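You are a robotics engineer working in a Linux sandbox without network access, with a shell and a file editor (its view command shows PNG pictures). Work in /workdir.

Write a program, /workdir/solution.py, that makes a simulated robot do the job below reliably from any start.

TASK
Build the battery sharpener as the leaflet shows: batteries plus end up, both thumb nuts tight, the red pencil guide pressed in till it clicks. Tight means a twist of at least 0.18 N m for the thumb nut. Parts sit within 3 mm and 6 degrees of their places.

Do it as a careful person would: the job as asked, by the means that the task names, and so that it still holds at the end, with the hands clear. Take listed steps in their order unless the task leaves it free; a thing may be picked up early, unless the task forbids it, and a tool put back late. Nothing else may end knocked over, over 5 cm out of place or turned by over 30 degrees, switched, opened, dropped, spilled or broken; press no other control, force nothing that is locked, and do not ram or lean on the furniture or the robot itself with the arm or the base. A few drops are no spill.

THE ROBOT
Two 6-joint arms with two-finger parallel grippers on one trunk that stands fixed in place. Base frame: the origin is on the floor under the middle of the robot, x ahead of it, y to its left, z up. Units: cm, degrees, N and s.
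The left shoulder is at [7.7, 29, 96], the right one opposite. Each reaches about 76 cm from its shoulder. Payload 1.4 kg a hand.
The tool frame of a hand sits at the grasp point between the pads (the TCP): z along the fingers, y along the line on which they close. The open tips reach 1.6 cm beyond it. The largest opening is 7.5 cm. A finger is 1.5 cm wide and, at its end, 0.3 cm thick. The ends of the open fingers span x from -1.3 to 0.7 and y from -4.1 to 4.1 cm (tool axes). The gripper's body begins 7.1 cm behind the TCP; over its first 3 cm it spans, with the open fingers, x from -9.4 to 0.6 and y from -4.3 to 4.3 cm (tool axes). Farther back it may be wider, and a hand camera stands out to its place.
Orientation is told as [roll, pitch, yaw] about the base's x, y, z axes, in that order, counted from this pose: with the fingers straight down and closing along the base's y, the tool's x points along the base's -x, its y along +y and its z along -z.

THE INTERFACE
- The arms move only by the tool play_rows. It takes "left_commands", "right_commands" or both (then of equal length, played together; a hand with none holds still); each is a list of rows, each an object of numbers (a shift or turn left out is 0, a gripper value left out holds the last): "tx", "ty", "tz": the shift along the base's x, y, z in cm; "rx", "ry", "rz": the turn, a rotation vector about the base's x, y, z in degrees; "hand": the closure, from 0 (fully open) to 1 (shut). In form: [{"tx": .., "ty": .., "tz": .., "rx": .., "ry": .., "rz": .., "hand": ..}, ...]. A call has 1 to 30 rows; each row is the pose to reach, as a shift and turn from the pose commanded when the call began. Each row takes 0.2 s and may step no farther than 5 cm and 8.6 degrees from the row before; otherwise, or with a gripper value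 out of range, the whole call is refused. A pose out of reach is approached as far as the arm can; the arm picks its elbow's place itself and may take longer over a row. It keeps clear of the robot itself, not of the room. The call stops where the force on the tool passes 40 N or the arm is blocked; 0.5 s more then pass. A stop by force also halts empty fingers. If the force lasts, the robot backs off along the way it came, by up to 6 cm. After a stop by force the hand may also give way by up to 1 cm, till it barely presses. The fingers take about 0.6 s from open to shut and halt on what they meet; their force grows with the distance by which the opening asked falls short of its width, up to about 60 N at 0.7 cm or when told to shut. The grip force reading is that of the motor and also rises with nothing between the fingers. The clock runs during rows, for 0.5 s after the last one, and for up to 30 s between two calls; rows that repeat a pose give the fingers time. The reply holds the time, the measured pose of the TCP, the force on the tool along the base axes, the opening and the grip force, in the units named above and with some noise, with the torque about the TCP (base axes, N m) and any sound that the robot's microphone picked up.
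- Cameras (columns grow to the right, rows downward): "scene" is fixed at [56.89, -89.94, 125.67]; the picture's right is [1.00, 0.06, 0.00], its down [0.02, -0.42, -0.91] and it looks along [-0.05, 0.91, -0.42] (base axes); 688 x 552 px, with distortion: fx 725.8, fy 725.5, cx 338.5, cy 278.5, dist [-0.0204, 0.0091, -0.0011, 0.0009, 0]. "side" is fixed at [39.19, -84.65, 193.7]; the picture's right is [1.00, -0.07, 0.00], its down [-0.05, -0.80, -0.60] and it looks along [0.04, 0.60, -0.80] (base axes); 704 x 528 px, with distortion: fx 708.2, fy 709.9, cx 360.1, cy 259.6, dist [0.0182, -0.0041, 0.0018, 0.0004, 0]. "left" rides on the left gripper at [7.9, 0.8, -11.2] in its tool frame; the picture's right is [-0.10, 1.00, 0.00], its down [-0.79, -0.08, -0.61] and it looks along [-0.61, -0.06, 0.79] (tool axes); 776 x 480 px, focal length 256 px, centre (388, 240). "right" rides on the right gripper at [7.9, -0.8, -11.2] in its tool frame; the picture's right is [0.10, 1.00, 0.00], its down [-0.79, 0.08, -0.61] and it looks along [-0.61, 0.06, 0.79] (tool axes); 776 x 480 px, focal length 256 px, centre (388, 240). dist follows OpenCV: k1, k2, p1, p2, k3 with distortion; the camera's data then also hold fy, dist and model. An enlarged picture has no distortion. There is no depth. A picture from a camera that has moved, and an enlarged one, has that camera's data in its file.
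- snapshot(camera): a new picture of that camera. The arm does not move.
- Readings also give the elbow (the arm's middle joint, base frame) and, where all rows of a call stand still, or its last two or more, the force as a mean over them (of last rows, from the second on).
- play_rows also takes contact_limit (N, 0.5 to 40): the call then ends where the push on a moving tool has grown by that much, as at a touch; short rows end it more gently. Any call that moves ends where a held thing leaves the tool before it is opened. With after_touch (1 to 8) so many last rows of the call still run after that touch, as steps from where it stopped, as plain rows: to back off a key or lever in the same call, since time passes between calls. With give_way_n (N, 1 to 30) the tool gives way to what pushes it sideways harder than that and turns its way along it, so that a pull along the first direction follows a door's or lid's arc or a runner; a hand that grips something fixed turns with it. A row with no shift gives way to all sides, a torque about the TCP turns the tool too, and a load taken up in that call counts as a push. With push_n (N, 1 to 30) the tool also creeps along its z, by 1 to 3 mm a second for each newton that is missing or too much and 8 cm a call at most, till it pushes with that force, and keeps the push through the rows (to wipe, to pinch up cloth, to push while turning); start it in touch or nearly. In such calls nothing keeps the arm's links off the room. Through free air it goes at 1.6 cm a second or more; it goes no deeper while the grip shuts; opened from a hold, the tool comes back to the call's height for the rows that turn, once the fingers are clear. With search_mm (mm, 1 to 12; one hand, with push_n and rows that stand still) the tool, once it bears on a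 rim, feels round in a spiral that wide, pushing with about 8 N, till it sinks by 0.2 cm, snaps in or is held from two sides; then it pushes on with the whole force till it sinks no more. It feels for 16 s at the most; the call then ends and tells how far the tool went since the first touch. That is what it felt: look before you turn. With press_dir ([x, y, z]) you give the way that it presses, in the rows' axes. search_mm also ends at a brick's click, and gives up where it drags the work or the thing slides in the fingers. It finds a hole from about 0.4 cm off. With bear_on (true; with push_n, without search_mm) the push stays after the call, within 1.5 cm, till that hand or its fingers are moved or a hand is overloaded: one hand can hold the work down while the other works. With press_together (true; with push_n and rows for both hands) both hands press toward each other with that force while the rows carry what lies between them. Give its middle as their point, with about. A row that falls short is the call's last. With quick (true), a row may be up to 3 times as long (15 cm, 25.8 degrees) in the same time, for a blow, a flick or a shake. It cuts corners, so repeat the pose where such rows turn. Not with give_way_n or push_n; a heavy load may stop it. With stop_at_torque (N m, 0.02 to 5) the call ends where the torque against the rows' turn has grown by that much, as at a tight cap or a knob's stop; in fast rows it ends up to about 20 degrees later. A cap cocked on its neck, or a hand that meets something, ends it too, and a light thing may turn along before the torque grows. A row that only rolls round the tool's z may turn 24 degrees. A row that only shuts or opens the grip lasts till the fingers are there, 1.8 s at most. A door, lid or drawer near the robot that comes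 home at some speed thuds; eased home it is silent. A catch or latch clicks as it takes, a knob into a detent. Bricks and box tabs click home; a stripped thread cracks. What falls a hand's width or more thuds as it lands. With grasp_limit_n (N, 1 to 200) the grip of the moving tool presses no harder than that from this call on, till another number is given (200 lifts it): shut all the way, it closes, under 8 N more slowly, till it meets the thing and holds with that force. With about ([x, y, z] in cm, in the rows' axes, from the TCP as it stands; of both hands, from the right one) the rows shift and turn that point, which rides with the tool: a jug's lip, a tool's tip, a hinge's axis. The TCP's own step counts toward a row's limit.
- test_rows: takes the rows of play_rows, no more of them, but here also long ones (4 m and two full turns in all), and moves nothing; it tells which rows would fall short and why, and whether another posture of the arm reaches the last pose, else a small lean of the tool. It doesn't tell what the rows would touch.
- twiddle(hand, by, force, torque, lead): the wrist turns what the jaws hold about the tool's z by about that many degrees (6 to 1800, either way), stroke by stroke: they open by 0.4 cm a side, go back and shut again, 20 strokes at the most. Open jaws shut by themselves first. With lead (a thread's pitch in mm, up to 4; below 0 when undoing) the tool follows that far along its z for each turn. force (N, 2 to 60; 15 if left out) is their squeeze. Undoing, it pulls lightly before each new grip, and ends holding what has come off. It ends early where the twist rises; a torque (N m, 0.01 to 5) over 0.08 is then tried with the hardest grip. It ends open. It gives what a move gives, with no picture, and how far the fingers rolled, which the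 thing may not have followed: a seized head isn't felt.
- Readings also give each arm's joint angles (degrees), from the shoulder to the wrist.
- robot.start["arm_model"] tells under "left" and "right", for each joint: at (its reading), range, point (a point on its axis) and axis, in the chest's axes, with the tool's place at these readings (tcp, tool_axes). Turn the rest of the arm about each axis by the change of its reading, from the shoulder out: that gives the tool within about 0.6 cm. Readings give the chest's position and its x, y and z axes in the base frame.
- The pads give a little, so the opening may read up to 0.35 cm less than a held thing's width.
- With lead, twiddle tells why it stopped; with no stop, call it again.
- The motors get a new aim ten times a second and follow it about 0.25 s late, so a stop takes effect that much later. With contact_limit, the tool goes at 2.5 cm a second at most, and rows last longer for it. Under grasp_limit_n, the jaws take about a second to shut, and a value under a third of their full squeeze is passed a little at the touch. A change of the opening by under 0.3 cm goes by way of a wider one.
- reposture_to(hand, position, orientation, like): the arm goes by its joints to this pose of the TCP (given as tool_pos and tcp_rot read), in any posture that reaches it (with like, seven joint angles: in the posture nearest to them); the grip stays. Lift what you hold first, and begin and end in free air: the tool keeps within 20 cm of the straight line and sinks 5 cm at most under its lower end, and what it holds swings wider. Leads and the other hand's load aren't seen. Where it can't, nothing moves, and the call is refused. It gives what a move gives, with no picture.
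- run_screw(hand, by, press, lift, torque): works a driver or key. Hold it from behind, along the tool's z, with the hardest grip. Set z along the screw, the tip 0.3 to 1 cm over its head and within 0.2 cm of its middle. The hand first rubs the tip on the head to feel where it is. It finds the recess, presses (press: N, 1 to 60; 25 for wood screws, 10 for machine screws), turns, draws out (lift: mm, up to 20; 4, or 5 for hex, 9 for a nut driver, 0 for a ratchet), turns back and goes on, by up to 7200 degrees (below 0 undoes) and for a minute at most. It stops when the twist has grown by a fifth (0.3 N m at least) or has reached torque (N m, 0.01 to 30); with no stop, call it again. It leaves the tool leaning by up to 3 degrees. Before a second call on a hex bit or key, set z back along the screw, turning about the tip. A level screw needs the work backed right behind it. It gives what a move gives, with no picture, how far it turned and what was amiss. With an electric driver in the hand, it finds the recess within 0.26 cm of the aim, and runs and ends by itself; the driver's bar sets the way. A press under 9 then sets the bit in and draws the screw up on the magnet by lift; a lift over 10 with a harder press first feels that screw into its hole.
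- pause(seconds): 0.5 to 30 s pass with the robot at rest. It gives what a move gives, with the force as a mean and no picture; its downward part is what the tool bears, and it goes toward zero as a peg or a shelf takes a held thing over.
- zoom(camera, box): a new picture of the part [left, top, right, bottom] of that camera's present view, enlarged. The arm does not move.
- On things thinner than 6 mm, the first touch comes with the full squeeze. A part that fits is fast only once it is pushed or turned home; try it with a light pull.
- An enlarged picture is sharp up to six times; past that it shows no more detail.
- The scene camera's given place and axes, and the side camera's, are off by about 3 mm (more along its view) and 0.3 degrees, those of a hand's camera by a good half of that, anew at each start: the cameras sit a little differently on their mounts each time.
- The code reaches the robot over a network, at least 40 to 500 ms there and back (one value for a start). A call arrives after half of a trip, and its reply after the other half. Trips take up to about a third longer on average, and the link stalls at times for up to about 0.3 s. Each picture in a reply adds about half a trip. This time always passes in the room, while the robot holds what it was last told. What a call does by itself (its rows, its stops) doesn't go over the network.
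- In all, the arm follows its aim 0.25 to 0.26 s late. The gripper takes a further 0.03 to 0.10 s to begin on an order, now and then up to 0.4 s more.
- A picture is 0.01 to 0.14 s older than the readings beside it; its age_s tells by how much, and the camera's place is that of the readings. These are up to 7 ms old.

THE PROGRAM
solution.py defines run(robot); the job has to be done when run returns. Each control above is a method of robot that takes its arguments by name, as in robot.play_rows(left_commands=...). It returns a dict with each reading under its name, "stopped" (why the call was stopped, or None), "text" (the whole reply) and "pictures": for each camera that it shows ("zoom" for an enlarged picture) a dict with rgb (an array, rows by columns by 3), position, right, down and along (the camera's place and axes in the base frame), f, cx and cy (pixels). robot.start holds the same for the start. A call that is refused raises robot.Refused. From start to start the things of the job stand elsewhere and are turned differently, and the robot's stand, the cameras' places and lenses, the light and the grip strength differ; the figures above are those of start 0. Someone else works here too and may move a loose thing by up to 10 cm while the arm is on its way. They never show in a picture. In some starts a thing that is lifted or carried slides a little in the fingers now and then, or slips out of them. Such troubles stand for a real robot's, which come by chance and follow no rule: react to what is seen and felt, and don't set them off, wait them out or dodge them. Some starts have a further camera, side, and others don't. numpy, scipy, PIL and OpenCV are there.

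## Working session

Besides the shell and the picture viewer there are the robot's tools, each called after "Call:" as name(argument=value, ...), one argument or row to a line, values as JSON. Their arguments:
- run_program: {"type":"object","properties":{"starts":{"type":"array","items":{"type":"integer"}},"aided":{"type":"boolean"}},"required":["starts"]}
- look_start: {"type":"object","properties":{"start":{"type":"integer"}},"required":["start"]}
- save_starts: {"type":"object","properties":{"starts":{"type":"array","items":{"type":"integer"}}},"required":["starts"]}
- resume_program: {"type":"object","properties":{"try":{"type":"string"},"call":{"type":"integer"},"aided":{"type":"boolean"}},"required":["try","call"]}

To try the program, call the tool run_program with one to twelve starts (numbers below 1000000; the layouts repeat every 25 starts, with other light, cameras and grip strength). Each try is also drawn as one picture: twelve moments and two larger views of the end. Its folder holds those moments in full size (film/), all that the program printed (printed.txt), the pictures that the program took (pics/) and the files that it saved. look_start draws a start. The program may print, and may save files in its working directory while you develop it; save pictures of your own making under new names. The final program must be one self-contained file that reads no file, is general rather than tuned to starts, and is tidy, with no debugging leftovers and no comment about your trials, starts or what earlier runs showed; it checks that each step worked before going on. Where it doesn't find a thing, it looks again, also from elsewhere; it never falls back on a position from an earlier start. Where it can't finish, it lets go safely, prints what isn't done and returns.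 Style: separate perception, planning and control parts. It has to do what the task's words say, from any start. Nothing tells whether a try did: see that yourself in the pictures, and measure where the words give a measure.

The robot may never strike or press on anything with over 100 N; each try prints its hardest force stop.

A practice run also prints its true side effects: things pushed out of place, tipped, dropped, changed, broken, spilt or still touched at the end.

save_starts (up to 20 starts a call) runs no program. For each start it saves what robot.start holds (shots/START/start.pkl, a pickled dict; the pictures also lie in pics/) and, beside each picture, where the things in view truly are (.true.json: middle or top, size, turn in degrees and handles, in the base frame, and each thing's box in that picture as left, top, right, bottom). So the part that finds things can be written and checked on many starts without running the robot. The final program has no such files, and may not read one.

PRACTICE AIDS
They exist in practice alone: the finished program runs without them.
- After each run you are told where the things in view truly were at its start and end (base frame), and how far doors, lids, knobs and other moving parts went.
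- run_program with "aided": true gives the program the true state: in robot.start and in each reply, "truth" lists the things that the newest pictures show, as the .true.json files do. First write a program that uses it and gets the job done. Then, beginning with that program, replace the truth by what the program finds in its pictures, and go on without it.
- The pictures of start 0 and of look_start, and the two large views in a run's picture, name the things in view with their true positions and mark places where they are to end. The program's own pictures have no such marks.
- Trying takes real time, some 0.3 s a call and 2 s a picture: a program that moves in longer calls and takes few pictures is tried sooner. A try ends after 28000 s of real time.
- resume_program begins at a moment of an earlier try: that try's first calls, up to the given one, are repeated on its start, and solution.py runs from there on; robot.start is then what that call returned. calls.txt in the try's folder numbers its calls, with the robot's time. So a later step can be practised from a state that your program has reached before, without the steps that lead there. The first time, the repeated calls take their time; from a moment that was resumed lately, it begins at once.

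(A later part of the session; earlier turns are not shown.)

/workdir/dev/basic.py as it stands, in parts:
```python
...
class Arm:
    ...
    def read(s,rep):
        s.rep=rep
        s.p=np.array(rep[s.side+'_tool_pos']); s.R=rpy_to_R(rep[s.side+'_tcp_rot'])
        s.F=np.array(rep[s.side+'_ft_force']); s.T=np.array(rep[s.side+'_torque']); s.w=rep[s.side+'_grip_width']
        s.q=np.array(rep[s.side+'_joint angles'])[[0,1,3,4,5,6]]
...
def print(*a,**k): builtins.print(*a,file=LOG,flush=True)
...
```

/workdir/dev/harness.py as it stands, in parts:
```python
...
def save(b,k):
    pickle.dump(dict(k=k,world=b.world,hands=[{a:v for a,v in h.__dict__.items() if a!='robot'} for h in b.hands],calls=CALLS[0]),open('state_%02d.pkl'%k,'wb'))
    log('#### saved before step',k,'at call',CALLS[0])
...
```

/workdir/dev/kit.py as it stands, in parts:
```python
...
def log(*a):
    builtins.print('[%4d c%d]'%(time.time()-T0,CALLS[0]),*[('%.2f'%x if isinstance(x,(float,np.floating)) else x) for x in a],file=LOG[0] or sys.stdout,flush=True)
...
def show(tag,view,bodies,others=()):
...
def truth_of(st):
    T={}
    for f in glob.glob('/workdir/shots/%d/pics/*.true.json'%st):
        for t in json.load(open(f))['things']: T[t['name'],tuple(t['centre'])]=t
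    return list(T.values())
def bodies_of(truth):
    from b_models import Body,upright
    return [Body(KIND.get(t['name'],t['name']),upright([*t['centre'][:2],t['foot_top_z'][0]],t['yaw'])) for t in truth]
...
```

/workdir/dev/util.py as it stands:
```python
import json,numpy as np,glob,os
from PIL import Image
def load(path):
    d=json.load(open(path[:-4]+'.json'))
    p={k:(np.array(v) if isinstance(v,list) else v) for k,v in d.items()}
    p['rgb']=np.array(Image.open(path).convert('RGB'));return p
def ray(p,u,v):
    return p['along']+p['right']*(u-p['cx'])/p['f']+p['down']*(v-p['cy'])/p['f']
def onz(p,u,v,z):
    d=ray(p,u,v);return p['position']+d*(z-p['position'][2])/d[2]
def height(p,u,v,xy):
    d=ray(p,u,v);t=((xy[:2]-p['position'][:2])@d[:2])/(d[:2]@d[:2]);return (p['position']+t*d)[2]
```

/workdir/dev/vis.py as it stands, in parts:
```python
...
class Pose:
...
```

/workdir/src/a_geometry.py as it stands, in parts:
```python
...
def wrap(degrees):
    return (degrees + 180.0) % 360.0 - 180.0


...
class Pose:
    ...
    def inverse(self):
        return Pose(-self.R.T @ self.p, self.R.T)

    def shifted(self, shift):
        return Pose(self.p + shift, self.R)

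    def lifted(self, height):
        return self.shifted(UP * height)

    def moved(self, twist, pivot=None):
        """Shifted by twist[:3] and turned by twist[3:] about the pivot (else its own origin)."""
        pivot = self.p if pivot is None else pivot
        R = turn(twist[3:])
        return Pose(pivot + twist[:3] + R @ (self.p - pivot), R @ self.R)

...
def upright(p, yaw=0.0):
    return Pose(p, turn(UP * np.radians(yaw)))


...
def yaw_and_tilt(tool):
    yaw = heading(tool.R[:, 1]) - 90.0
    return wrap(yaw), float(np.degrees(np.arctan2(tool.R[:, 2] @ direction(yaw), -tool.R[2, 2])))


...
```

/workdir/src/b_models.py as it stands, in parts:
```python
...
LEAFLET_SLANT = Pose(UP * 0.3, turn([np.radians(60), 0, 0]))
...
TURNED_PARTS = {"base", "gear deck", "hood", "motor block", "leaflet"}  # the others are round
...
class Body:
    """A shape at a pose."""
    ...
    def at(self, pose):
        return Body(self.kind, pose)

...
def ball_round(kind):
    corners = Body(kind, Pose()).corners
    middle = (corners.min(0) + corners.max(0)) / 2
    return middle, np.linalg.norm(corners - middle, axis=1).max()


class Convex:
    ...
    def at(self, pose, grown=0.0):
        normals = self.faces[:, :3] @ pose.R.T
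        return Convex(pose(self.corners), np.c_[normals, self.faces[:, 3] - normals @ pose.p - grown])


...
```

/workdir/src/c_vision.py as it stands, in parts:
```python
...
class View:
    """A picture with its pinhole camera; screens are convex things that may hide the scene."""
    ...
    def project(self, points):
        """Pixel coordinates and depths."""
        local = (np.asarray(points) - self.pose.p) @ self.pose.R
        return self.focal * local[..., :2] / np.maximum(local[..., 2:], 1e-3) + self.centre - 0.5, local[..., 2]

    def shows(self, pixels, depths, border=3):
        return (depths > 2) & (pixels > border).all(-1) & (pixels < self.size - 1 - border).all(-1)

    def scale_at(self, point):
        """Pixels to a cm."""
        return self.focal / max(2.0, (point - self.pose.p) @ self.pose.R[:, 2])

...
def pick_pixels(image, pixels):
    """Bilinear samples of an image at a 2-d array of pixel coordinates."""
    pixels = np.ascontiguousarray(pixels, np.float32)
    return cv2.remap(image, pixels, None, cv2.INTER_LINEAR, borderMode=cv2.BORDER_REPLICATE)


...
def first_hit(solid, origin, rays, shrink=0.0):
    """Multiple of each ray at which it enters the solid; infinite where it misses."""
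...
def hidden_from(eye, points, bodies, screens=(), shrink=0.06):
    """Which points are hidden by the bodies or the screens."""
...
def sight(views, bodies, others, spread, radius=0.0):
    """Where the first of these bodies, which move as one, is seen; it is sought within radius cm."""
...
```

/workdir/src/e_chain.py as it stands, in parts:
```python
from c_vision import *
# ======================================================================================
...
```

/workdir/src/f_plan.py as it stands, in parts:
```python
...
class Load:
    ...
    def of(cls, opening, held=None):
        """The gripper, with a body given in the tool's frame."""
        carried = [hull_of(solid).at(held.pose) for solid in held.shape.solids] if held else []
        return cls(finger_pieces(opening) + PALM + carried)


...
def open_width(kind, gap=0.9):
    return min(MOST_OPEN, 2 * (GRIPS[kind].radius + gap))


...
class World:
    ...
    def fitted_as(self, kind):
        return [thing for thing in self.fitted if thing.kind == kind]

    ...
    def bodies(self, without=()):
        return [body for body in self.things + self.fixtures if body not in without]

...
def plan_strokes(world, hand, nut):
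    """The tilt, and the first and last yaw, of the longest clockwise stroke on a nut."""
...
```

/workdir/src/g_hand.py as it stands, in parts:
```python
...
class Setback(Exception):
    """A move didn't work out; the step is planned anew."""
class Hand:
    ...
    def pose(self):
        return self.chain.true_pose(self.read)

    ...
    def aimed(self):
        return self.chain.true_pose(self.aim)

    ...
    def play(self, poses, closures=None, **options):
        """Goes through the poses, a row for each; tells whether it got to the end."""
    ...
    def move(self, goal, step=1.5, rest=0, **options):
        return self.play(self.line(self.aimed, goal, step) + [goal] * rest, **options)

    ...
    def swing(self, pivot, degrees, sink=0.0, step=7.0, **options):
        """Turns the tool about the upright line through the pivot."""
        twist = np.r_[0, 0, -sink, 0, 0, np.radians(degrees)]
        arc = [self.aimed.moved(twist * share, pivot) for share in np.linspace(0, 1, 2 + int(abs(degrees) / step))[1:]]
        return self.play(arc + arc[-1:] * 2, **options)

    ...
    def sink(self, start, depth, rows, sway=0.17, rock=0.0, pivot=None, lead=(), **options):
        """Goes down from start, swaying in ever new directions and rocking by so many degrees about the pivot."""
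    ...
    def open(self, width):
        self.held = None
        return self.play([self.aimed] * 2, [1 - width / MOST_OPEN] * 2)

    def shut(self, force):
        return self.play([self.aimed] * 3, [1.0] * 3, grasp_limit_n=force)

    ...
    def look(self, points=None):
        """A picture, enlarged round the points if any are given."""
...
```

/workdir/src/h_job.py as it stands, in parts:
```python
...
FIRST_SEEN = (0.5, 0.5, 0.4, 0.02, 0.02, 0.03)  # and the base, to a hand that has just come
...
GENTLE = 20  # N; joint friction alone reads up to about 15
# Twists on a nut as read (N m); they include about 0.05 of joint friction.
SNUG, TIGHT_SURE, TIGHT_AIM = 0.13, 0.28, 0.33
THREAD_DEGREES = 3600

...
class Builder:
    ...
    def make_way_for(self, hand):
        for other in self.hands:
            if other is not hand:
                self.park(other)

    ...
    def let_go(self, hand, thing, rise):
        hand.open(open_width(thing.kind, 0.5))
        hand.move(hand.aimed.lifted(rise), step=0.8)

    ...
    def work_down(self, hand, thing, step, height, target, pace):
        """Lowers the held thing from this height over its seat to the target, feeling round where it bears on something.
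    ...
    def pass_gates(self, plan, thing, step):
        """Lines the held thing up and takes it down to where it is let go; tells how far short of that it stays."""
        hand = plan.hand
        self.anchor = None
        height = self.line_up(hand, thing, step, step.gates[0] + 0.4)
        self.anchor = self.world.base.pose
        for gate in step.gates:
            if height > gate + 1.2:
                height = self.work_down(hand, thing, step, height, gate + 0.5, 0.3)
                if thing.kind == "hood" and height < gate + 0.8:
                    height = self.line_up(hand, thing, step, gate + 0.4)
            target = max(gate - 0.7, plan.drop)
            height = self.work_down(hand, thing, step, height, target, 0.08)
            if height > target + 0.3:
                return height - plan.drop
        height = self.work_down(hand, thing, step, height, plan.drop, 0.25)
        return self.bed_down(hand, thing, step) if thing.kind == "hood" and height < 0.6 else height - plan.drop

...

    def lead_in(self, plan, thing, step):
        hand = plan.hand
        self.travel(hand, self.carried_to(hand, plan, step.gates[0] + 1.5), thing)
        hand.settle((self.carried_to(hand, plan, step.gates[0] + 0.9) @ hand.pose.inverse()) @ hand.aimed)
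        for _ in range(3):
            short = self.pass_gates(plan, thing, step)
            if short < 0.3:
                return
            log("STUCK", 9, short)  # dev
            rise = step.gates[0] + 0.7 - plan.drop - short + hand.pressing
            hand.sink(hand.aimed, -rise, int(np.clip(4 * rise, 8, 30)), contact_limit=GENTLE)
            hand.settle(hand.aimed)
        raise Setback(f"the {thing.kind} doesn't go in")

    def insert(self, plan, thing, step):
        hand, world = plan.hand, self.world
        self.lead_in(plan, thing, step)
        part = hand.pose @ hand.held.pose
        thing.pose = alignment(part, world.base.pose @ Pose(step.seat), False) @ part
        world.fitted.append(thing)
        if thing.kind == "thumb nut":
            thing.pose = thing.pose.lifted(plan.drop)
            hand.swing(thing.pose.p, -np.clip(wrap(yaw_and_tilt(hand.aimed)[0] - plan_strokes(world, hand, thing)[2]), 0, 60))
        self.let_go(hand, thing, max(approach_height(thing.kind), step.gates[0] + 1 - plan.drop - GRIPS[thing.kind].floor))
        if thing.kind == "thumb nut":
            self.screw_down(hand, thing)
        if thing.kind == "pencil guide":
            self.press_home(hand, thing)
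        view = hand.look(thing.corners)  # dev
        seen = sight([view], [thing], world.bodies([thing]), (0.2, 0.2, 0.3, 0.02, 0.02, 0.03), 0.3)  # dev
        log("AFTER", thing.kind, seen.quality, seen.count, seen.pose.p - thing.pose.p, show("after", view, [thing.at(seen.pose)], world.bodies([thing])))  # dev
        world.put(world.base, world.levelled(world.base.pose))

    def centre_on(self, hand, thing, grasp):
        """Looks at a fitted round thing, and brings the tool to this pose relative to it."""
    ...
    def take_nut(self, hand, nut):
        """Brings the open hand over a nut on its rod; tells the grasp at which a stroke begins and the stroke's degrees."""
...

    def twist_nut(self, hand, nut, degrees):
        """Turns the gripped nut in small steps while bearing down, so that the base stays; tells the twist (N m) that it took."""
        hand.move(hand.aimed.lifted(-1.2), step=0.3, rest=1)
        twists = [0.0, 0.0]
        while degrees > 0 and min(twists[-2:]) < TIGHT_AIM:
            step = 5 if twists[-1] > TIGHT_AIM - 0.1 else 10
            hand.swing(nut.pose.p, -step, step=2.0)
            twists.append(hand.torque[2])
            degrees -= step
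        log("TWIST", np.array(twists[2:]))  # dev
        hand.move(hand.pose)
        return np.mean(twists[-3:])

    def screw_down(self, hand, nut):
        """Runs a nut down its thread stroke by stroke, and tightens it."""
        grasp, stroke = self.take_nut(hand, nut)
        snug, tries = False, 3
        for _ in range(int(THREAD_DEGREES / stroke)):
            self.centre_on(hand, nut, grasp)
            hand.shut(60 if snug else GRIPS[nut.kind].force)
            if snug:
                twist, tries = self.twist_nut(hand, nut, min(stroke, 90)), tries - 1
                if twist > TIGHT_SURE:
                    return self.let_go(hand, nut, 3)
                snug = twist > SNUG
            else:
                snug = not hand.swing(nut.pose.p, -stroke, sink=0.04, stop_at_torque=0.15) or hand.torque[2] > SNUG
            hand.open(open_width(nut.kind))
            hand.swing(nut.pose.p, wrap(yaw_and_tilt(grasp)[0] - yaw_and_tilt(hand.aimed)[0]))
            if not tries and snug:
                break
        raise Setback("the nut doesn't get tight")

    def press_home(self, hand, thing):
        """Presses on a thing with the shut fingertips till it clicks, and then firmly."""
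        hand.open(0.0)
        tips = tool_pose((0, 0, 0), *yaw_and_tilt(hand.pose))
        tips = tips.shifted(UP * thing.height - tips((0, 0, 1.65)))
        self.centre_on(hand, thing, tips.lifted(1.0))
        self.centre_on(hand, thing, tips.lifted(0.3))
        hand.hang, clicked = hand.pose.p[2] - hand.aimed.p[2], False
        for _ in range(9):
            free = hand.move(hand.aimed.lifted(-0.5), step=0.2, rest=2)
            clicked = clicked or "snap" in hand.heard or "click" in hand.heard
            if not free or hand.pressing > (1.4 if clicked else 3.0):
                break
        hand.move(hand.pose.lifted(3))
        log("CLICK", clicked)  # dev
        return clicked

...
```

```bash
cd /workdir; python3 - <<'E'
import re
s=open('src/h_job.py').read()
a=s.index('        height = self.work_down(hand, thing, step, height, plan.drop, 0.25)\n');b=s.index('    def lead_in')
s=s[:a]+'''        return self.work_down(hand, thing, step, height, plan.drop, 0.25) - plan.drop

    def hood_offsets(self, hand, hood):
        """How far the hood's two holes are seen from where they are when it lies flush on the base."""
        base, seat = self.world.base, Pose(STEP_OF["hood"].seat)
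        view, others = hand.look(np.vstack([hood.corners, base.corners])), self.world.bodies([hood, base])
        top = hood.at(sight([view], [hood], others, FIRST_SEEN, 0.5).pose)
        under = sight([view], [base.at(top.pose @ seat.inverse())], [top, *others], (0.2, 0.2, 0.3, 0.01, 0.01, 0.02)).pose
        self.world.put(base, under)
        holes = [(*rod, 9.3) for rod in RODS]
        log("BED", np.linalg.norm(top.pose(holes) - (under @ seat)(holes), axis=1), show("bed", view, [top, base.at(under)]))  # dev
        return top.pose(holes) - (under @ seat)(holes)

    def bed_down(self, hand, hood):
        """Works the hood past the shoulders of the rods, on which it may have come to rest."""
        for sway in (0.25, 0.45, 0.6, 0.35):
            hand.move(hand.aimed.lifted(hand.pressing))
            hand.open(open_width(hood.kind, 0.5))
            offsets = self.hood_offsets(hand, hood)
            if np.linalg.norm(offsets, axis=1).max() < 0.11:
                return
            hand.shut(GRIPS[hood.kind].force)
            raised = hand.aimed.shifted(0.4 * UP - offsets.mean(0) * (1, 1, 0))
            hand.sink(raised, 1.0, 30, sway, 1.0, hood.pose((*GRIPS[hood.kind].axes[0], 0)), [raised] * 2)

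'''+s[b:]
s=s.replace('''            if short < 0.3:
                return
''','''            if short < (0.6 if thing.kind == "hood" else 0.3):
                return
''')
s=s.replace('''        world.fitted.append(thing)
        if thing.kind == "thumb nut":
''','''        world.fitted.append(thing)
        if thing.kind == "hood":
            thing.pose = world.base.pose @ Pose(step.seat)
            self.bed_down(hand, thing)
        if thing.kind == "thumb nut":
''')
a=s.index('    def twist_nut');b=s.index('    def press_home')
s=s[:a]+'''    def twist_nut(self, hand, nut, degrees):
        """Turns the gripped nut slowly while bearing down, so that the base stays; tells whether it took the full twist."""
        hand.move(hand.aimed.lifted(-1.2), step=0.3, rest=1)
        angles = np.cumsum([0.7] * 8 + [2.5] * 22)
        arc = [hand.aimed.moved(np.radians([0, 0, 0, 0, 0, -angle]), nut.pose.p) for angle in angles[angles < degrees]]
        hand.play(arc, stop_at_torque=TIGHT_STOP)
        tight, twist = "torque" in (hand.stopped or "") or hand.torque[2] > TIGHT_READ, hand.torque[2]
        log("TWIST", tight, twist, hand.stopped)  # dev
        hand.move(hand.pose)
        return tight, twist

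    def screw_down(self, hand, nut, snug=False):
        """Runs a nut down its thread stroke by stroke, and tightens it; tells how many strokes that took."""
        grasp, stroke = self.take_nut(hand, nut)
        tries = 6
        for count in range(1, int(THREAD_DEGREES / stroke) + tries):
            self.centre_on(hand, nut, grasp)
            hand.shut(60 if snug else GRIPS[nut.kind].force)
            if snug:
                tight, twist = self.twist_nut(hand, nut, stroke)
                if tight:
                    self.let_go(hand, nut, 3)
                    return count
                snug, tries = twist > SNUG, tries - 1
            else:
                snug = not hand.swing(nut.pose.p, -stroke, sink=0.04, stop_at_torque=0.15) or hand.torque[2] > SNUG
            hand.open(open_width(nut.kind))
            hand.swing(nut.pose.p, wrap(yaw_and_tilt(grasp)[0] - yaw_and_tilt(hand.aimed)[0]))
            if tries <= 0 and snug:
                break
        raise Setback("the nut doesn't get tight")

    def go_over_nuts(self):
        """Tries the nuts in turn till one is tight at once: either may have drawn the hood down from under the other."""
        for nut in 3 * self.world.fitted_as("thumb nut"):
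            hand = max(self.hands, key=lambda hand: -np.diff(plan_strokes(self.world, hand, nut)[1:])[0] - np.linalg.norm(hand.pose.p - nut.pose.p))
            self.make_way_for(hand)
            if self.screw_down(hand, nut, snug=True) == 1:
                return
        raise Setback("the nuts don't stay tight")

'''+s[b:]
s=s.replace('''# Twists on a nut as read (N m); they include about 0.05 of joint friction.
SNUG, TIGHT_SURE, TIGHT_AIM = 0.13, 0.28, 0.33
''','''# Twists on a nut (N m); those that are read include about 0.05 of joint friction.
SNUG, TIGHT_READ, TIGHT_STOP = 0.13, 0.28, 0.26
''')
open('src/h_job.py','w').write(s)
E
grep -h -B2 -A3 "TWIST" runs/021_start3/log.txt | cut -c1-200 | head -30; grep -c . runs/021_start3/log.txt;  awk '/stop_at_torque/' runs/021_start3/log.txt | sed -e 's/.*T \[/[/' | cut -c1-60 | head -22
```

```text
[ 842 c266]    . r 5 to [ 43.28 -11.21  86.  ] err [ 0.03 -0.18  0.9 ] 3.5deg F [ 1. -0. 17.] T [-0.06  0.76  0.43] w 2.43   
[ 845 c267]    . r 5 to [ 43.25 -11.22  86.  ] err [ 0.05 -0.26  0.86] 4.1deg F [-4. -0. 16.] T [-0.32  0.26  0.49] w 2.43   
[ 845 c267] TWIST [0.28 0.3  0.43 0.49]
[ 847 c268]    . r 1 to [ 43.3  -11.47  86.86] err [-0.05  0.14  0.17] 0.4deg F [-6. -3.  5.] T [ 0.16 -0.23 -0.1 ] w 2.43   
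[ 848 c269]    . r 2 to [ 43.3  -11.47  86.86] err [-0.03 -0.01  0.06] 0.6deg F [-1.  1.  1.] T [-0.03  0.02 -0.06] w 3.64   
[ 850 c270]    . r 4 to [ 43.3  -11.48  89.86] err [ 0.03 -0.01 -0.12] 0.7deg F [-5. -2. -2.] T [-0.01 -0.07 -0.06] w 3.64   
--
[1371 c392]    . r 8 to [ 35.82 -11.25  85.92] err [ 0.09 -0.21  0.73] 3.5deg F [-2. -2. 17.] T [-0.14  0.46  0.47] w 2.43   
[1375 c393]    . r 5 to [ 35.79 -11.24  85.92] err [ 0.09 -0.25  0.72] 4.0deg F [-3. -1. 18.] T [-0.1   0.37  0.5 ] w 2.47   
[1375 c393] TWIST [0.29 0.32 0.33 0.19 0.47 0.5 ]
[1376 c394]    . r 1 to [ 35.88 -11.49  86.63] err [0.   0.04 0.17] 0.3deg F [0. 1. 2.] T [-0.05 -0.13  0.  ] w 2.47   
[1378 c395]    . r 2 to [ 35.88 -11.49  86.64] err [-0.    0.11  0.04] 0.4deg F [-2. -1.  0.] T [ 0.02  0.03 -0.02] w 3.64   
[1379 c396]    . r 4 to [ 35.88 -11.49  89.64] err [-0.01 -0.02 -0.05] 0.5deg F [ 0.  0. -2.] T [ 0.06 -0.04  0.  ] w 3.64   
469
[-0.22  0.23 -0.01] w 2.50 {'stop_at_torque': 0.15}  
[-0.08  0.05  0.06] w 2.52 {'stop_at_torque': 0.15}  
[ 0.11 -0.15  0.05] w 2.44 {'stop_at_torque': 0.15}  
[ 0.19 -0.23  0.  ] w 2.48 {'stop_at_torque': 0.15}  
[0.01 0.01 0.06] w 2.52 {'stop_at_torque': 0.15}  
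[-0.12  0.2   0.12] w 2.47 {'stop_at_torque': 0.15}  
[ 0.05 -0.04  0.07] w 2.45 {'stop_at_torque': 0.15}  
[-0.14  0.13  0.05] w 2.48 {'stop_at_torque': 0.15}  
[-0.02 -0.16  0.08] w 2.42 {'stop_at_torque': 0.15}  
[-0.22  0.14  0.04] w 2.47 {'stop_at_torque': 0.15}  
[-0.18  0.2   0.02] w 2.51 {'stop_at_torque': 0.15}  
[-0.22  0.18  0.02] w 2.45 {'stop_at_torque': 0.15}  
[ 0.08 -0.15  0.02] w 2.44 {'stop_at_torque': 0.15}  
[-0.02 -0.15 -0.11] w 2.46 {'stop_at_torque': 0.15} stopped 
[-0.16  0.2   0.07] w 2.48 {'stop_at_torque': 0.15}  
[ 0.06 -0.07  0.07] w 2.43 {'stop_at_torque': 0.15}  
[ 0.13 -0.25  0.05] w 2.51 {'stop_at_torque': 0.15}  
[-0.12 -0.02  0.05] w 2.51 {'stop_at_torque': 0.15}  
[ 0.12 -0.15  0.02] w 2.46 {'stop_at_torque': 0.15}  
[-0.05  0.06  0.06] w 2.44 {'stop_at_torque': 0.15}  
[ 0.2  -0.19  0.06] w 2.48 {'stop_at_torque': 0.15}  
[-0.07  0.03  0.05] w 2.45 {'stop_at_torque': 0.15}  
```

```bash
cd /workdir; python3 - <<'E'
s=open('src/h_job.py').read()
a=s.index('    def go_over_nuts');b=s.index('    def press_home')
s=s[:a]+'''    def go_over_nuts(self):
        """Tries the nuts in turn till both are tight at once: either may have drawn the hood down from under the other."""
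        strokes = []
        for nut in 3 * self.world.fitted_as("thumb nut"):
            hand = nut_hand(self.world, self.hands, nut)
            self.make_way_for(hand)
            strokes.append(self.screw_down(hand, nut, snug=True))
            if strokes[-2:] == [1, 1]:
                return
        raise Setback("the nuts don't stay tight")

'''+s[b:]
open('src/h_job.py','w').write(s)
s=open('src/f_plan.py').read()
s+='''

def nut_hand(world, hands, nut):
    """The hand that has the longer stroke on a nut, or is there already."""
    def merit(hand):
        _, first, last = plan_strokes(world, hand, nut)
        return min(first - last, 90) - np.linalg.norm(hand.pose.p - nut.pose.p)

    return max(hands, key=merit)
'''
open('src/f_plan.py','w').write(s)
s=open('src/c_vision.py').read()
s=s.replace('''    def shows(self, pixels''','''    def rays(self, pixels):
        return np.c_[(pixels + 0.5 - self.centre) / self.focal, np.ones(len(pixels))] @ self.pose.R.T

    def shows(self, pixels''')
open('src/c_vision.py','w').write(s)
s=open('src/e_chain.py').read()
s=s.replace('from c_vision import *','from d_detect import *')
open('src/e_chain.py','w').write(s)
E
cat > src/d_detect.py <<'E'
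from c_vision import *
# ======================================================================================
# Perception, part 2: finding things on the table by their paint
# ======================================================================================

# Mean and spread of log(red / green), log(blue / green) and log brightness, each less the table's.
PAINTS = {
    "table": ((0, 0, -0.2), (0.035, 0.04, 0.35)),
    "blue": ((0.03, 0.9, -0.9), (0.13, 0.2, 0.55)),
    "white": ((0.32, 0.12, 0.6), (0.05, 0.07, 0.22)),
    "paper": ((0.3, 0.14, 0.5), (0.05, 0.07, 0.3)),
    "grey": ((0.3, 0.16, 0.0), (0.05, 0.045, 0.35)),
    "label": ((0.27, 0.14, 0.0), (0.07, 0.06, 0.35)),
    "steel": ((0.3, 0.07, -0.3), (0.08, 0.1, 0.4)),
    "shaded": ((0.25, 0.1, -1.0), (0.1, 0.09, 0.6)),
    "black": ((0.22, 0.1, -1.6), (0.11, 0.09, 0.4)),
    "smoke": ((0.31, -0.05, -0.95), (0.07, 0.05, 0.25)),
    "green": ((-0.7, -0.55, -1.2), (0.2, 0.15, 0.4)),
    "orange": ((1.08, -0.75, -0.5), (0.13, 0.2, 0.35)),
    "red": ((1.8, 0.0, -1.05), (0.24, 0.14, 0.4)),
    "wood": ((0.61, -0.43, -0.34), (0.06, 0.11, 0.27)),
    "brass": ((0.55, -1.0, -0.75), (0.09, 0.2, 0.42)),
}
CELL = 0.5
CELLS = np.dstack(np.meshgrid(np.arange(0, 110, CELL), np.arange(-85, 85, CELL), indexing="ij"))


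def likeness(view, paint):
    """For each pixel, from 0 to 1, how like the paint it is."""
    if "tones" not in view.cache:
        red, green, blue = np.log(cv2.GaussianBlur(view.rgb.astype(np.float32), (0, 0), 0.7) + 6).transpose(2, 0, 1)
        tones = np.dstack([red - green, blue - green, (red + green + blue) / 3])
        table = tones[(tones[..., 0] > -0.6) & (tones[..., 0] < -0.12) & (tones[..., 1] < -0.08) & (tones[..., 2] > 3.6)]
        view.cache["tones"] = tones - (np.median(table, axis=0) if len(table) > 2000 else np.float32((-0.24, -0.27, 4.45)))
    if paint not in view.cache:
        mean, spread = np.float32(PAINTS[paint])
        view.cache[paint] = 1 / (1 + ((((view.cache["tones"] - mean) / spread) ** 2).sum(2) / 10) ** 3)
    return view.cache[paint]


def likeness_of(view, bodies):
    return np.max([likeness(view, paint) for paint in {s.paint for body in bodies for s in body.shape.solids}], axis=0)


def evidence_of(view, bodies):
    """For each pixel, how much it speaks for the bodies' paints, or against them."""
    return likeness_of(view, bodies) - 0.3 - 0.7 * likeness(view, "table")


def ray_ends(view, pixels, table):
    """Rays through the pixels, and the multiple of each that reaches the table's plane."""
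    rays = view.rays(pixels)
    return rays, (view.pose.p[2] - table) / np.maximum(-rays[:, 2], 0.05)


def open_pixels(view, bodies, table):
    """A mask of the pixels that show neither the bodies nor the robot."""
    grid = np.dstack(np.meshgrid(*[np.arange(1.5, size, 4) for size in view.size]))
    rays, lengths = ray_ends(view, grid.reshape(-1, 2), table)
    hidden = hidden_from(view.pose.p, view.pose.p + rays * lengths[:, None], bodies, view.screens, -0.3)
    return cv2.resize(np.float32(~hidden).reshape(grid.shape[:2]), tuple(map(int, view.size)))


def laid_flat(view, image, height):
    """An image as it falls on the cells at this height; 0 where they are out of view."""
    pixels, depths = view.project(np.dstack([CELLS, np.full(CELLS.shape[:2], height)]))
    return pick_pixels(image, pixels) * view.shows(pixels, depths)


def find_table(views, height):
    """The edges of the table top as far as it is seen: rows (normal, offset), positive outside."""
    green = np.max([laid_flat(view, likeness(view, "table"), height) for view in views], axis=0) > 0.5
    patches = cv2.connectedComponents(cv2.morphologyEx(np.uint8(green), cv2.MORPH_OPEN, np.ones((5, 5))))[1]
    sizes = np.bincount(patches.ravel(), green.ravel() * (patches.ravel() > 0))
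    if sizes.max() < 2000:
        return None
    return ConvexHull(CELLS[(sizes > 0.1 * sizes.max())[patches]]).equations


def contains(body, points):
    local, inside = body.pose.inverse()(points), False
    for solid in body.shape.solids:
        off = np.abs(local[..., :2] - (solid.x, solid.y))
        radius = np.linalg.norm(off, axis=-1)
        across = (off - solid[:2]).max(-1) if isinstance(solid, Box) else np.maximum(radius - solid.radius, solid.bore - radius)
        inside = inside | ((across < 0.1) & (local[..., 2] > solid.z0 - 0.1) & (local[..., 2] < solid.z1 + 0.1))
    return inside


def sweep(views, masks, model, table, yaws):
    """For each yaw and cell, the evidence that the model stands there, gathered over level slices of it."""
    corners = np.vstack([body.corners for body in model])
    span = CELL * np.arange(-(count := int(np.linalg.norm(corners[:, :2], axis=1).max() / CELL) + 1), count + 1)
    patch = np.dstack(np.meshgrid(span, span, indexing="ij"))
    images = [evidence_of(view, model) * mask for view, mask in zip(views, masks)]
    scores, area = np.zeros((len(yaws), *CELLS.shape[:2]), np.float32), np.zeros(len(yaws))
    for height in corners[:, 2].max() * np.array([0.1, 0.35, 0.6, 0.9]):
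        flat = sum(cv2.dilate(laid_flat(view, image, table + height), None) for view, image in zip(views, images))
        for i, yaw in enumerate(yaws):
            points = upright((0, 0, 0), -yaw)(np.dstack([patch, np.full(patch.shape[:2], height)]))
            section = np.float32(np.any([contains(body, points) for body in model], axis=0))
            scores[i] += cv2.filter2D(flat, -1, section, borderType=cv2.BORDER_CONSTANT)
            area[i] += section.sum()
    return scores / area[:, None, None]


def paint_match(view, bodies, others, table, play=0.7):
    """How well, up to 1, the picture shows the bodies' paints with none of them round about, and what the view counts for.

    The bodies may be off by the play (cm).
    """
    pixels, depths = view.project(np.vstack([body.corners for body in bodies]))
    scale = view.scale_at(bodies[0].pose.p)
    low, high = pixels.min(0) - 0.8 * scale, pixels.max(0) + 0.8 * scale
    if depths.min() < 3 or (high < 0).any() or (low > view.size).any():
        return 0.0, 0.0
    pixels = np.dstack(np.meshgrid(*np.linspace(low, high, 28).T)).reshape(-1, 2)
    rays, lengths = ray_ends(view, pixels, table)
    paints = np.full(len(pixels), "table", object)
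    for body in bodies:
        origin, local = body.pose.inverse()(view.pose.p), rays @ body.pose.R
        for solid in body.shape.solids:
            hits = first_hit(solid, origin, local)
            paints[hits < lengths], lengths = solid.paint, np.minimum(hits, lengths)
    shown = view.shows(pixels, 9 + lengths) & ~hidden_from(view.pose.p, view.pose.p + rays * lengths[:, None], others, view.screens)
    own = paints != "table"
    if (shown & own).sum() < 0.2 * own.sum() + 1:
        return 0.0, 0.0
    shifts = play * scale * np.array(list(itertools.product(np.linspace(-1, 1, 7), repeat=2)))
    total, weights = 0.0, 0.0
    for paint in set(paints[shown]):
        spots = pixels[shown & (paints == paint)][:, None] + shifts
        likes = pick_pixels(likeness(view, paint), spots)
        if paint == "table":
            likes = np.maximum(likes, 0.7 - np.max([pick_pixels(likeness(view, p), spots) for p in set(paints[own])], axis=0))
        total, weights = total + likes.sum(0) / len(likes) ** 0.5, weights + len(likes) ** 0.5
    return float(total.max() / weights), shown[own].mean() * min(1.0, scale / 8)


def presence(views, bodies, others, table):
    """The paint match over all views, and what they count for together."""
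    matches, weights = np.transpose([paint_match(view, bodies, others, table) for view in views])
    return (matches @ weights + 0.3 * 0.4) / (weights.sum() + 0.3), weights.sum()


def placed(model, pose):
    return [body.at(pose @ body.pose) for body in model]


def candidates(views, model, others, table, allowed):
    """Upright poses of a model on the allowed cells, with their presence, the best first."""
    kind = model[0].kind
    yaws = np.arange(0, 90 if kind == "motor block" else 360, 10) if kind in TURNED_PARTS else np.zeros(1)
    scores = sweep(views, [open_pixels(view, others, table) for view in views], model, table, yaws)
    scores[:, ~allowed] = -np.inf
    found = []
    for _ in range(12):
        i, *cell = np.unravel_index(scores.argmax(), scores.shape)
        pose = upright((*CELLS[tuple(cell)], table), yaws[i])
        found.append((presence(views, placed(model, pose), others, table)[0], pose))
        log("   cand", kind, pose.p[:2], pose.yaw, scores.max(), found[-1][0]) if VERBOSE else 0  # dev
        near = np.linalg.norm(CELLS - pose.p[:2], axis=2) < max(1.6, 0.4 * ball_round(kind)[1])
        scores[(abs(wrap(yaws - yaws[i])) < 25)[:, None, None] & near] = -np.inf
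    return sorted(found, key=lambda pair: -pair[0])
VERBOSE = False  # dev
E
cat > /tmp/d.py <<'E'
import sys;sys.path[:0]=['/workdir/dev']
from harness import *
import util,d_detect
cams=sys.argv[1].split(',')
ORDER=['hood','base','leaflet','gear deck','motor block','shavings cup','ring gear','drive gear','battery','battery','cutter head','pencil guide','idler gear','thumb nut','thumb nut','spacer','spacer','spacer']
for st in map(int,sys.argv[2:]):
    V=[View.of(util.load('/workdir/shots/%d/pics/000_%s.png'%(st,c))) for c in cams];T=bodies_of(truth_of(st));t0=time.time()
    E=find_table(V,74);ok=(CELLS@E[:,:2].T+E[:,2]).max(2)<1;B=[Body("robot's beam",Pose())];out=[]
    for k in ORDER:
        M=[Body(k,LEAFLET_SLANT if k=='leaflet' else Pose())]+([Body('motor',Pose(UP*.6))] if k=='motor block' else [])
        C=candidates(V,M,B,74,ok);s,P=C[0];B+=placed(M,P)
        tr=[t for t in T if t.kind==M[-1].kind];d=lambda P:min([np.linalg.norm((t.pose.p-P.p)[:2]) for t in tr],default=0)
        alt=max([c for c,Q in C if (d(Q)>4 if tr else np.linalg.norm(Q.p-P.p)>5)],default=0)
        out.append('%s %.2f/%.2f'%(k.split()[-1][:4],s,alt)+(' D%.1f'%d(P) if d(P)>1.5 else '')+(' Y%d'%wrap(P.yaw-tr[0].pose.yaw) if k in('hood','base','gear deck') and abs(wrap(P.yaw-tr[0].pose.yaw))>10 else ''))
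    print(st,'%.0fs'%(time.time()-t0),'|'.join(out));os.chdir('/tmp');show('d%d'%st,V[0],B[1:])
E
rm -rf /tmp/ov; python3 /tmp/d.py scene 0 1 2 3 4 5 6 7 8 9 10 11 12; python3 -c "
import sys;sys.path[:0]=['/workdir/dev']
from harness import *
print([b.pose.p[2] for b in bodies_of(truth_of(0)) if b.kind=='motor'])"
```

```text
0 16s hood 0.61/0.45 D2.7 Y139|base 0.61/0.32|leaf 0.53/0.48|deck 0.51/0.51 D42.9 Y-62|bloc 0.62/0.35 D1.6|cup 0.81/0.64|gear 0.78/0.58|gear 0.53/0.53 D34.6|batt 0.50/0.50 D25.7|batt 0.43/0.43 D71.6|head 0.53/0.53 D48.3|guid 0.68/0.50|gear 0.69/0.59|nut 0.78/0.50|nut 0.78/0.57|spac 0.77/0.68|spac 0.75/0.68|spac 0.72/0.68
1 15s hood 0.47/0.47 D44.0 Y-111|base 0.37/0.37 D48.5 Y-97|leaf 0.71/0.56|deck 0.78/0.57|bloc 0.43/0.43 D65.6|cup 0.74/0.58|gear 0.77/0.64|gear 0.79/0.64|batt 0.55/0.55 D70.2|batt 0.74/0.57|head 0.64/0.64 D74.7|guid 0.73/0.40|gear 0.76/0.58|nut 0.76/0.54|nut 0.75/0.54|spac 0.54/0.54 D60.4|spac 0.54/0.54 D41.4|spac 0.51/0.51 D37.9
2 15s hood 0.61/0.61 D4.8 Y-55|base 0.59/0.47|leaf 0.59/0.58|deck 0.76/0.51 D2.1|bloc 0.63/0.32 D3.3|cup 0.67/0.63 D2.1|gear 0.81/0.49|gear 0.50/0.50 D64.2|batt 0.45/0.45 D27.1|batt 0.44/0.44 D50.5|head 0.46/0.46 D47.7|guid 0.67/0.47|gear 0.61/0.61 D67.9|nut 0.75/0.63 D1.9|nut 0.76/0.64|spac 0.62/0.62 D13.6|spac 0.53/0.53 D29.7|spac 0.47/0.47 D48.9
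3 15s hood 0.49/0.49 D11.5 Y-66|base 0.35/0.35 D58.8 Y-34|leaf 0.57/0.54|deck 0.51/0.51 D38.1 Y-76|bloc 0.40/0.40 D19.3|cup 0.78/0.62|gear 0.80/0.52|gear 0.44/0.44 D46.6|batt 0.43/0.43 D75.5|batt 0.43/0.43 D74.7|head 0.55/0.55 D64.7|guid 0.71/0.54|gear 0.73/0.50|nut 0.80/0.51|nut 0.74/0.51|spac 0.63/0.63 D11.1|spac 0.57/0.57 D14.9|spac 0.65/0.65 D14.5
4 15s hood 0.41/0.41 D19.3 Y-51|base 0.31/0.31 D66.9 Y-69|leaf 0.58/0.58|deck 0.73/0.58|bloc 0.34/0.34 D82.6|cup 0.80/0.70 D1.6|gear 0.79/0.56|gear 0.54/0.54 D37.8|batt 0.63/0.45|batt 0.45/0.45 D34.5|head 0.54/0.54 D65.4|guid 0.66/0.64|gear 0.73/0.65|nut 0.76/0.54|nut 0.76/0.54 D1.9|spac 0.73/0.70|spac 0.72/0.70|spac 0.70/0.70 D37.7
5 16s hood 0.42/0.42 D15.6 Y-73|base 0.64/0.32 D1.6|leaf 0.62/0.55|deck 0.59/0.59 D20.6 Y-42|bloc 0.38/0.38 D33.0|cup 0.80/0.56 D1.5|gear 0.80/0.54|gear 0.52/0.52 D50.9|batt 0.42/0.42 D76.4|batt 0.43/0.43 D72.6|head 0.57/0.57 D64.1|guid 0.69/0.49|gear 0.72/0.61 D1.6|nut 0.80/0.56|nut 0.76/0.56|spac 0.73/0.47|spac 0.47/0.47 D25.0|spac 0.48/0.48 D28.0
6 15s hood 0.44/0.44 D36.5 Y-31|base 0.58/0.34|leaf 0.63/0.63|deck 0.75/0.54|bloc 0.25/0.25 D65.2|cup 0.78/0.49|gear 0.76/0.57|gear 0.54/0.54 D39.6|batt 0.43/0.43 D20.6|batt 0.45/0.45 D76.1|head 0.57/0.57 D20.8|guid 0.67/0.55|gear 0.69/0.55|nut 0.77/0.53|nut 0.76/0.53|spac 0.72/0.63|spac 0.70/0.63|spac 0.69/0.63
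7 15s hood 0.37/0.37 D48.8 Y-28|base 0.29/0.29 D54.2 Y103|leaf 0.60/0.57|deck 0.71/0.46|bloc 0.37/0.37 D17.7|cup 0.80/0.68|gear 0.79/0.58|gear 0.63/0.63 D37.5|batt 0.78/0.49 D1.8|batt 0.77/0.49|head 0.52/0.52 D58.9|guid 0.68/0.48|gear 0.62/0.51|nut 0.77/0.51|nut 0.76/0.51|spac 0.70/0.65|spac 0.69/0.65 D3.6|spac 0.66/0.66 D19.1
8 15s hood 0.42/0.42 D22.2 Y59|base 0.31/0.31 D61.1 Y-92|leaf 0.59/0.56|deck 0.73/0.54|bloc 0.34/0.34 D43.3|cup 0.77/0.67|gear 0.81/0.60|gear 0.60/0.60 D45.8|batt 0.69/0.50 D1.6|batt 0.50/0.50 D49.0|head 0.52/0.52 D77.3|guid 0.69/0.68|gear 0.71/0.66|nut 0.78/0.56|nut 0.76/0.56|spac 0.53/0.53 D20.5|spac 0.75/0.55|spac 0.73/0.55
9 15s hood 0.54/0.54 D10.1 Y-51|base 0.66/0.31 D1.9|leaf 0.53/0.51|deck 0.60/0.60 D23.1 Y-32|bloc 0.35/0.35 D35.0|cup 0.80/0.68|gear 0.78/0.57|gear 0.54/0.54 D53.3|batt 0.43/0.43 D72.8|batt 0.43/0.43 D71.9|head 0.55/0.55 D68.3|guid 0.68/0.48|gear 0.69/0.53|nut 0.78/0.56|nut 0.78/0.56|spac 0.76/0.49|spac 0.71/0.64 D1.6|spac 0.68/0.68 D31.8
10 15s hood 0.36/0.36 D18.4 Y158|base 0.33/0.33 D59.7 Y88|leaf 0.54/0.51|deck 0.71/0.62|bloc 0.35/0.35 D21.2|cup 0.81/0.73 D1.9|gear 0.80/0.57|gear 0.52/0.52 D34.8|batt 0.43/0.43 D69.6|batt 0.43/0.43 D66.8|head 0.53/0.53 D63.3|guid 0.70/0.48|gear 0.71/0.53|nut 0.79/0.54 D1.5|nut 0.77/0.54|spac 0.74/0.63|spac 0.63/0.63 D23.9|spac 0.61/0.61 D21.8
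11 14s hood 0.67/0.40 D1.9|base 0.68/0.31|leaf 0.65/0.61|deck 0.78/0.52|bloc 0.59/0.35|cup 0.77/0.63|gear 0.80/0.55|gear 0.54/0.54 D34.4|batt 0.64/0.48|batt 0.48/0.48 D36.2|head 0.56/0.56 D15.8|guid 0.68/0.51|gear 0.70/0.60 D2.3|nut 0.78/0.70|nut 0.76/0.70|spac 0.72/0.69|spac 0.70/0.69|spac 0.69/0.69
12 14s hood 0.66/0.64 D2.0 Y-167|base 0.65/0.29|leaf 0.59/0.58|deck 0.72/0.51 D2.7|bloc 0.26/0.26 D42.3|cup 0.74/0.69|gear 0.78/0.56|gear 0.54/0.54 D55.3|batt 0.46/0.46 D75.7|batt 0.77/0.44|head 0.54/0.54 D72.6|guid 0.69/0.46|gear 0.68/0.67|nut 0.77/0.54|nut 0.77/0.54 D1.6|spac 0.71/0.66 D2.6|spac 0.72/0.66 D2.5|spac 0.72/0.66 D3.1
[np.float64(74.6)]
```

```bash
cd /workdir; cat > /tmp/e.py <<'E'
import sys;sys.path[:0]=['/workdir/dev']
from harness import *
import util,d_detect
st=int(sys.argv[1])
V=[View.of(util.load('/workdir/shots/%d/pics/000_scene.png'%st))];T=bodies_of(truth_of(st));v=V[0]
E=find_table(V,74);ok=(CELLS@E[:,:2].T+E[:,2]).max(2)<1
for t in T: print(t.kind,t.pose.p,'%.0f'%t.pose.yaw,np.round(paint_match(v,[t],[],74),2),end=' | ')
d_detect.VERBOSE=True;print()
candidates(V,[Body('hood',Pose())],[],74,ok)
ims=[v.rgb]+[np.uint8(255*np.dstack([likeness(v,p) for p in P])) for P in(('white','table','blue'),('grey','green','black'),('wood','smoke','steel'))]
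Image.fromarray(np.vstack([np.hstack(ims[:2]),np.hstack(ims[2:])])).save('/tmp/a.png')
E
python3 /tmp/e.py 4
```

```text
base [48.8  5.3 74. ] -61 [0.73 0.84] | drive gear [27.3 12.7 74. ] -26 [0.91 0.8 ] | idler gear [21.5  5.9 74. ] -54 [0.85 0.84] | spacer [37.9 22.3 74. ] -16 [0.75 0.73] | spacer [32.2 22.5 74. ] -69 [0.87 0.73] | spacer [23.7 30.  74. ] -47 [0.8  0.69] | gear deck [39.8 32.5 74. ] -61 [0.88 0.68] | motor [24.1 39.9 74.6] -59 [0.47 0.65] | cutter head [ 43.7 -18.7  74. ] -68 [0.82 1.  ] | shavings cup [ 57.2 -20.6  74. ] -59 [0.91 1.  ] | ring gear [ 64.5 -30.5  74. ] -26 [0.91 1.  ] | battery [44.  -7.9 74. ] -34 [0.72 0.96] | battery [58. -7. 74.] -48 [0.66 0.95] | hood [72.  -8.5 74. ] -39 [0.75 0.96] | thumb nut [ 64.9 -17.8  74. ] -45 [0.88 1.  ] | thumb nut [ 70.6 -22.5  74. ] -24 [0.86 1.  ] | 
[   6 c0]    cand hood [76.5 11.5] -30.00 0.69 0.38
[   6 c0]    cand hood [78.5  9.5] 90.00 0.69 0.41
[   6 c0]    cand hood [68.5 39.5] 70.00 0.69 0.31
[   6 c0]    cand hood [79.   9.5] -90.00 0.69 0.41
[   6 c0]    cand hood [77.5 14. ] -60.00 0.69 0.35
[   6 c0]    cand hood [77.  15.5] 120.00 0.69 0.34
[   6 c0]    cand hood [74. 18.] 90.00 0.69 0.38
[   6 c0]    cand hood [79.   6.5] 60.00 0.69 0.39
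[   6 c0]    cand hood [76.5 10. ] 120.00 0.69 0.40
[   6 c0]    cand hood [76.  9.] -60.00 0.69 0.41
[   6 c0]    cand hood [70. 40.] -100.00 0.69 0.34
[   6 c0]    cand hood [74. 19.] -90.00 0.69 0.38
```

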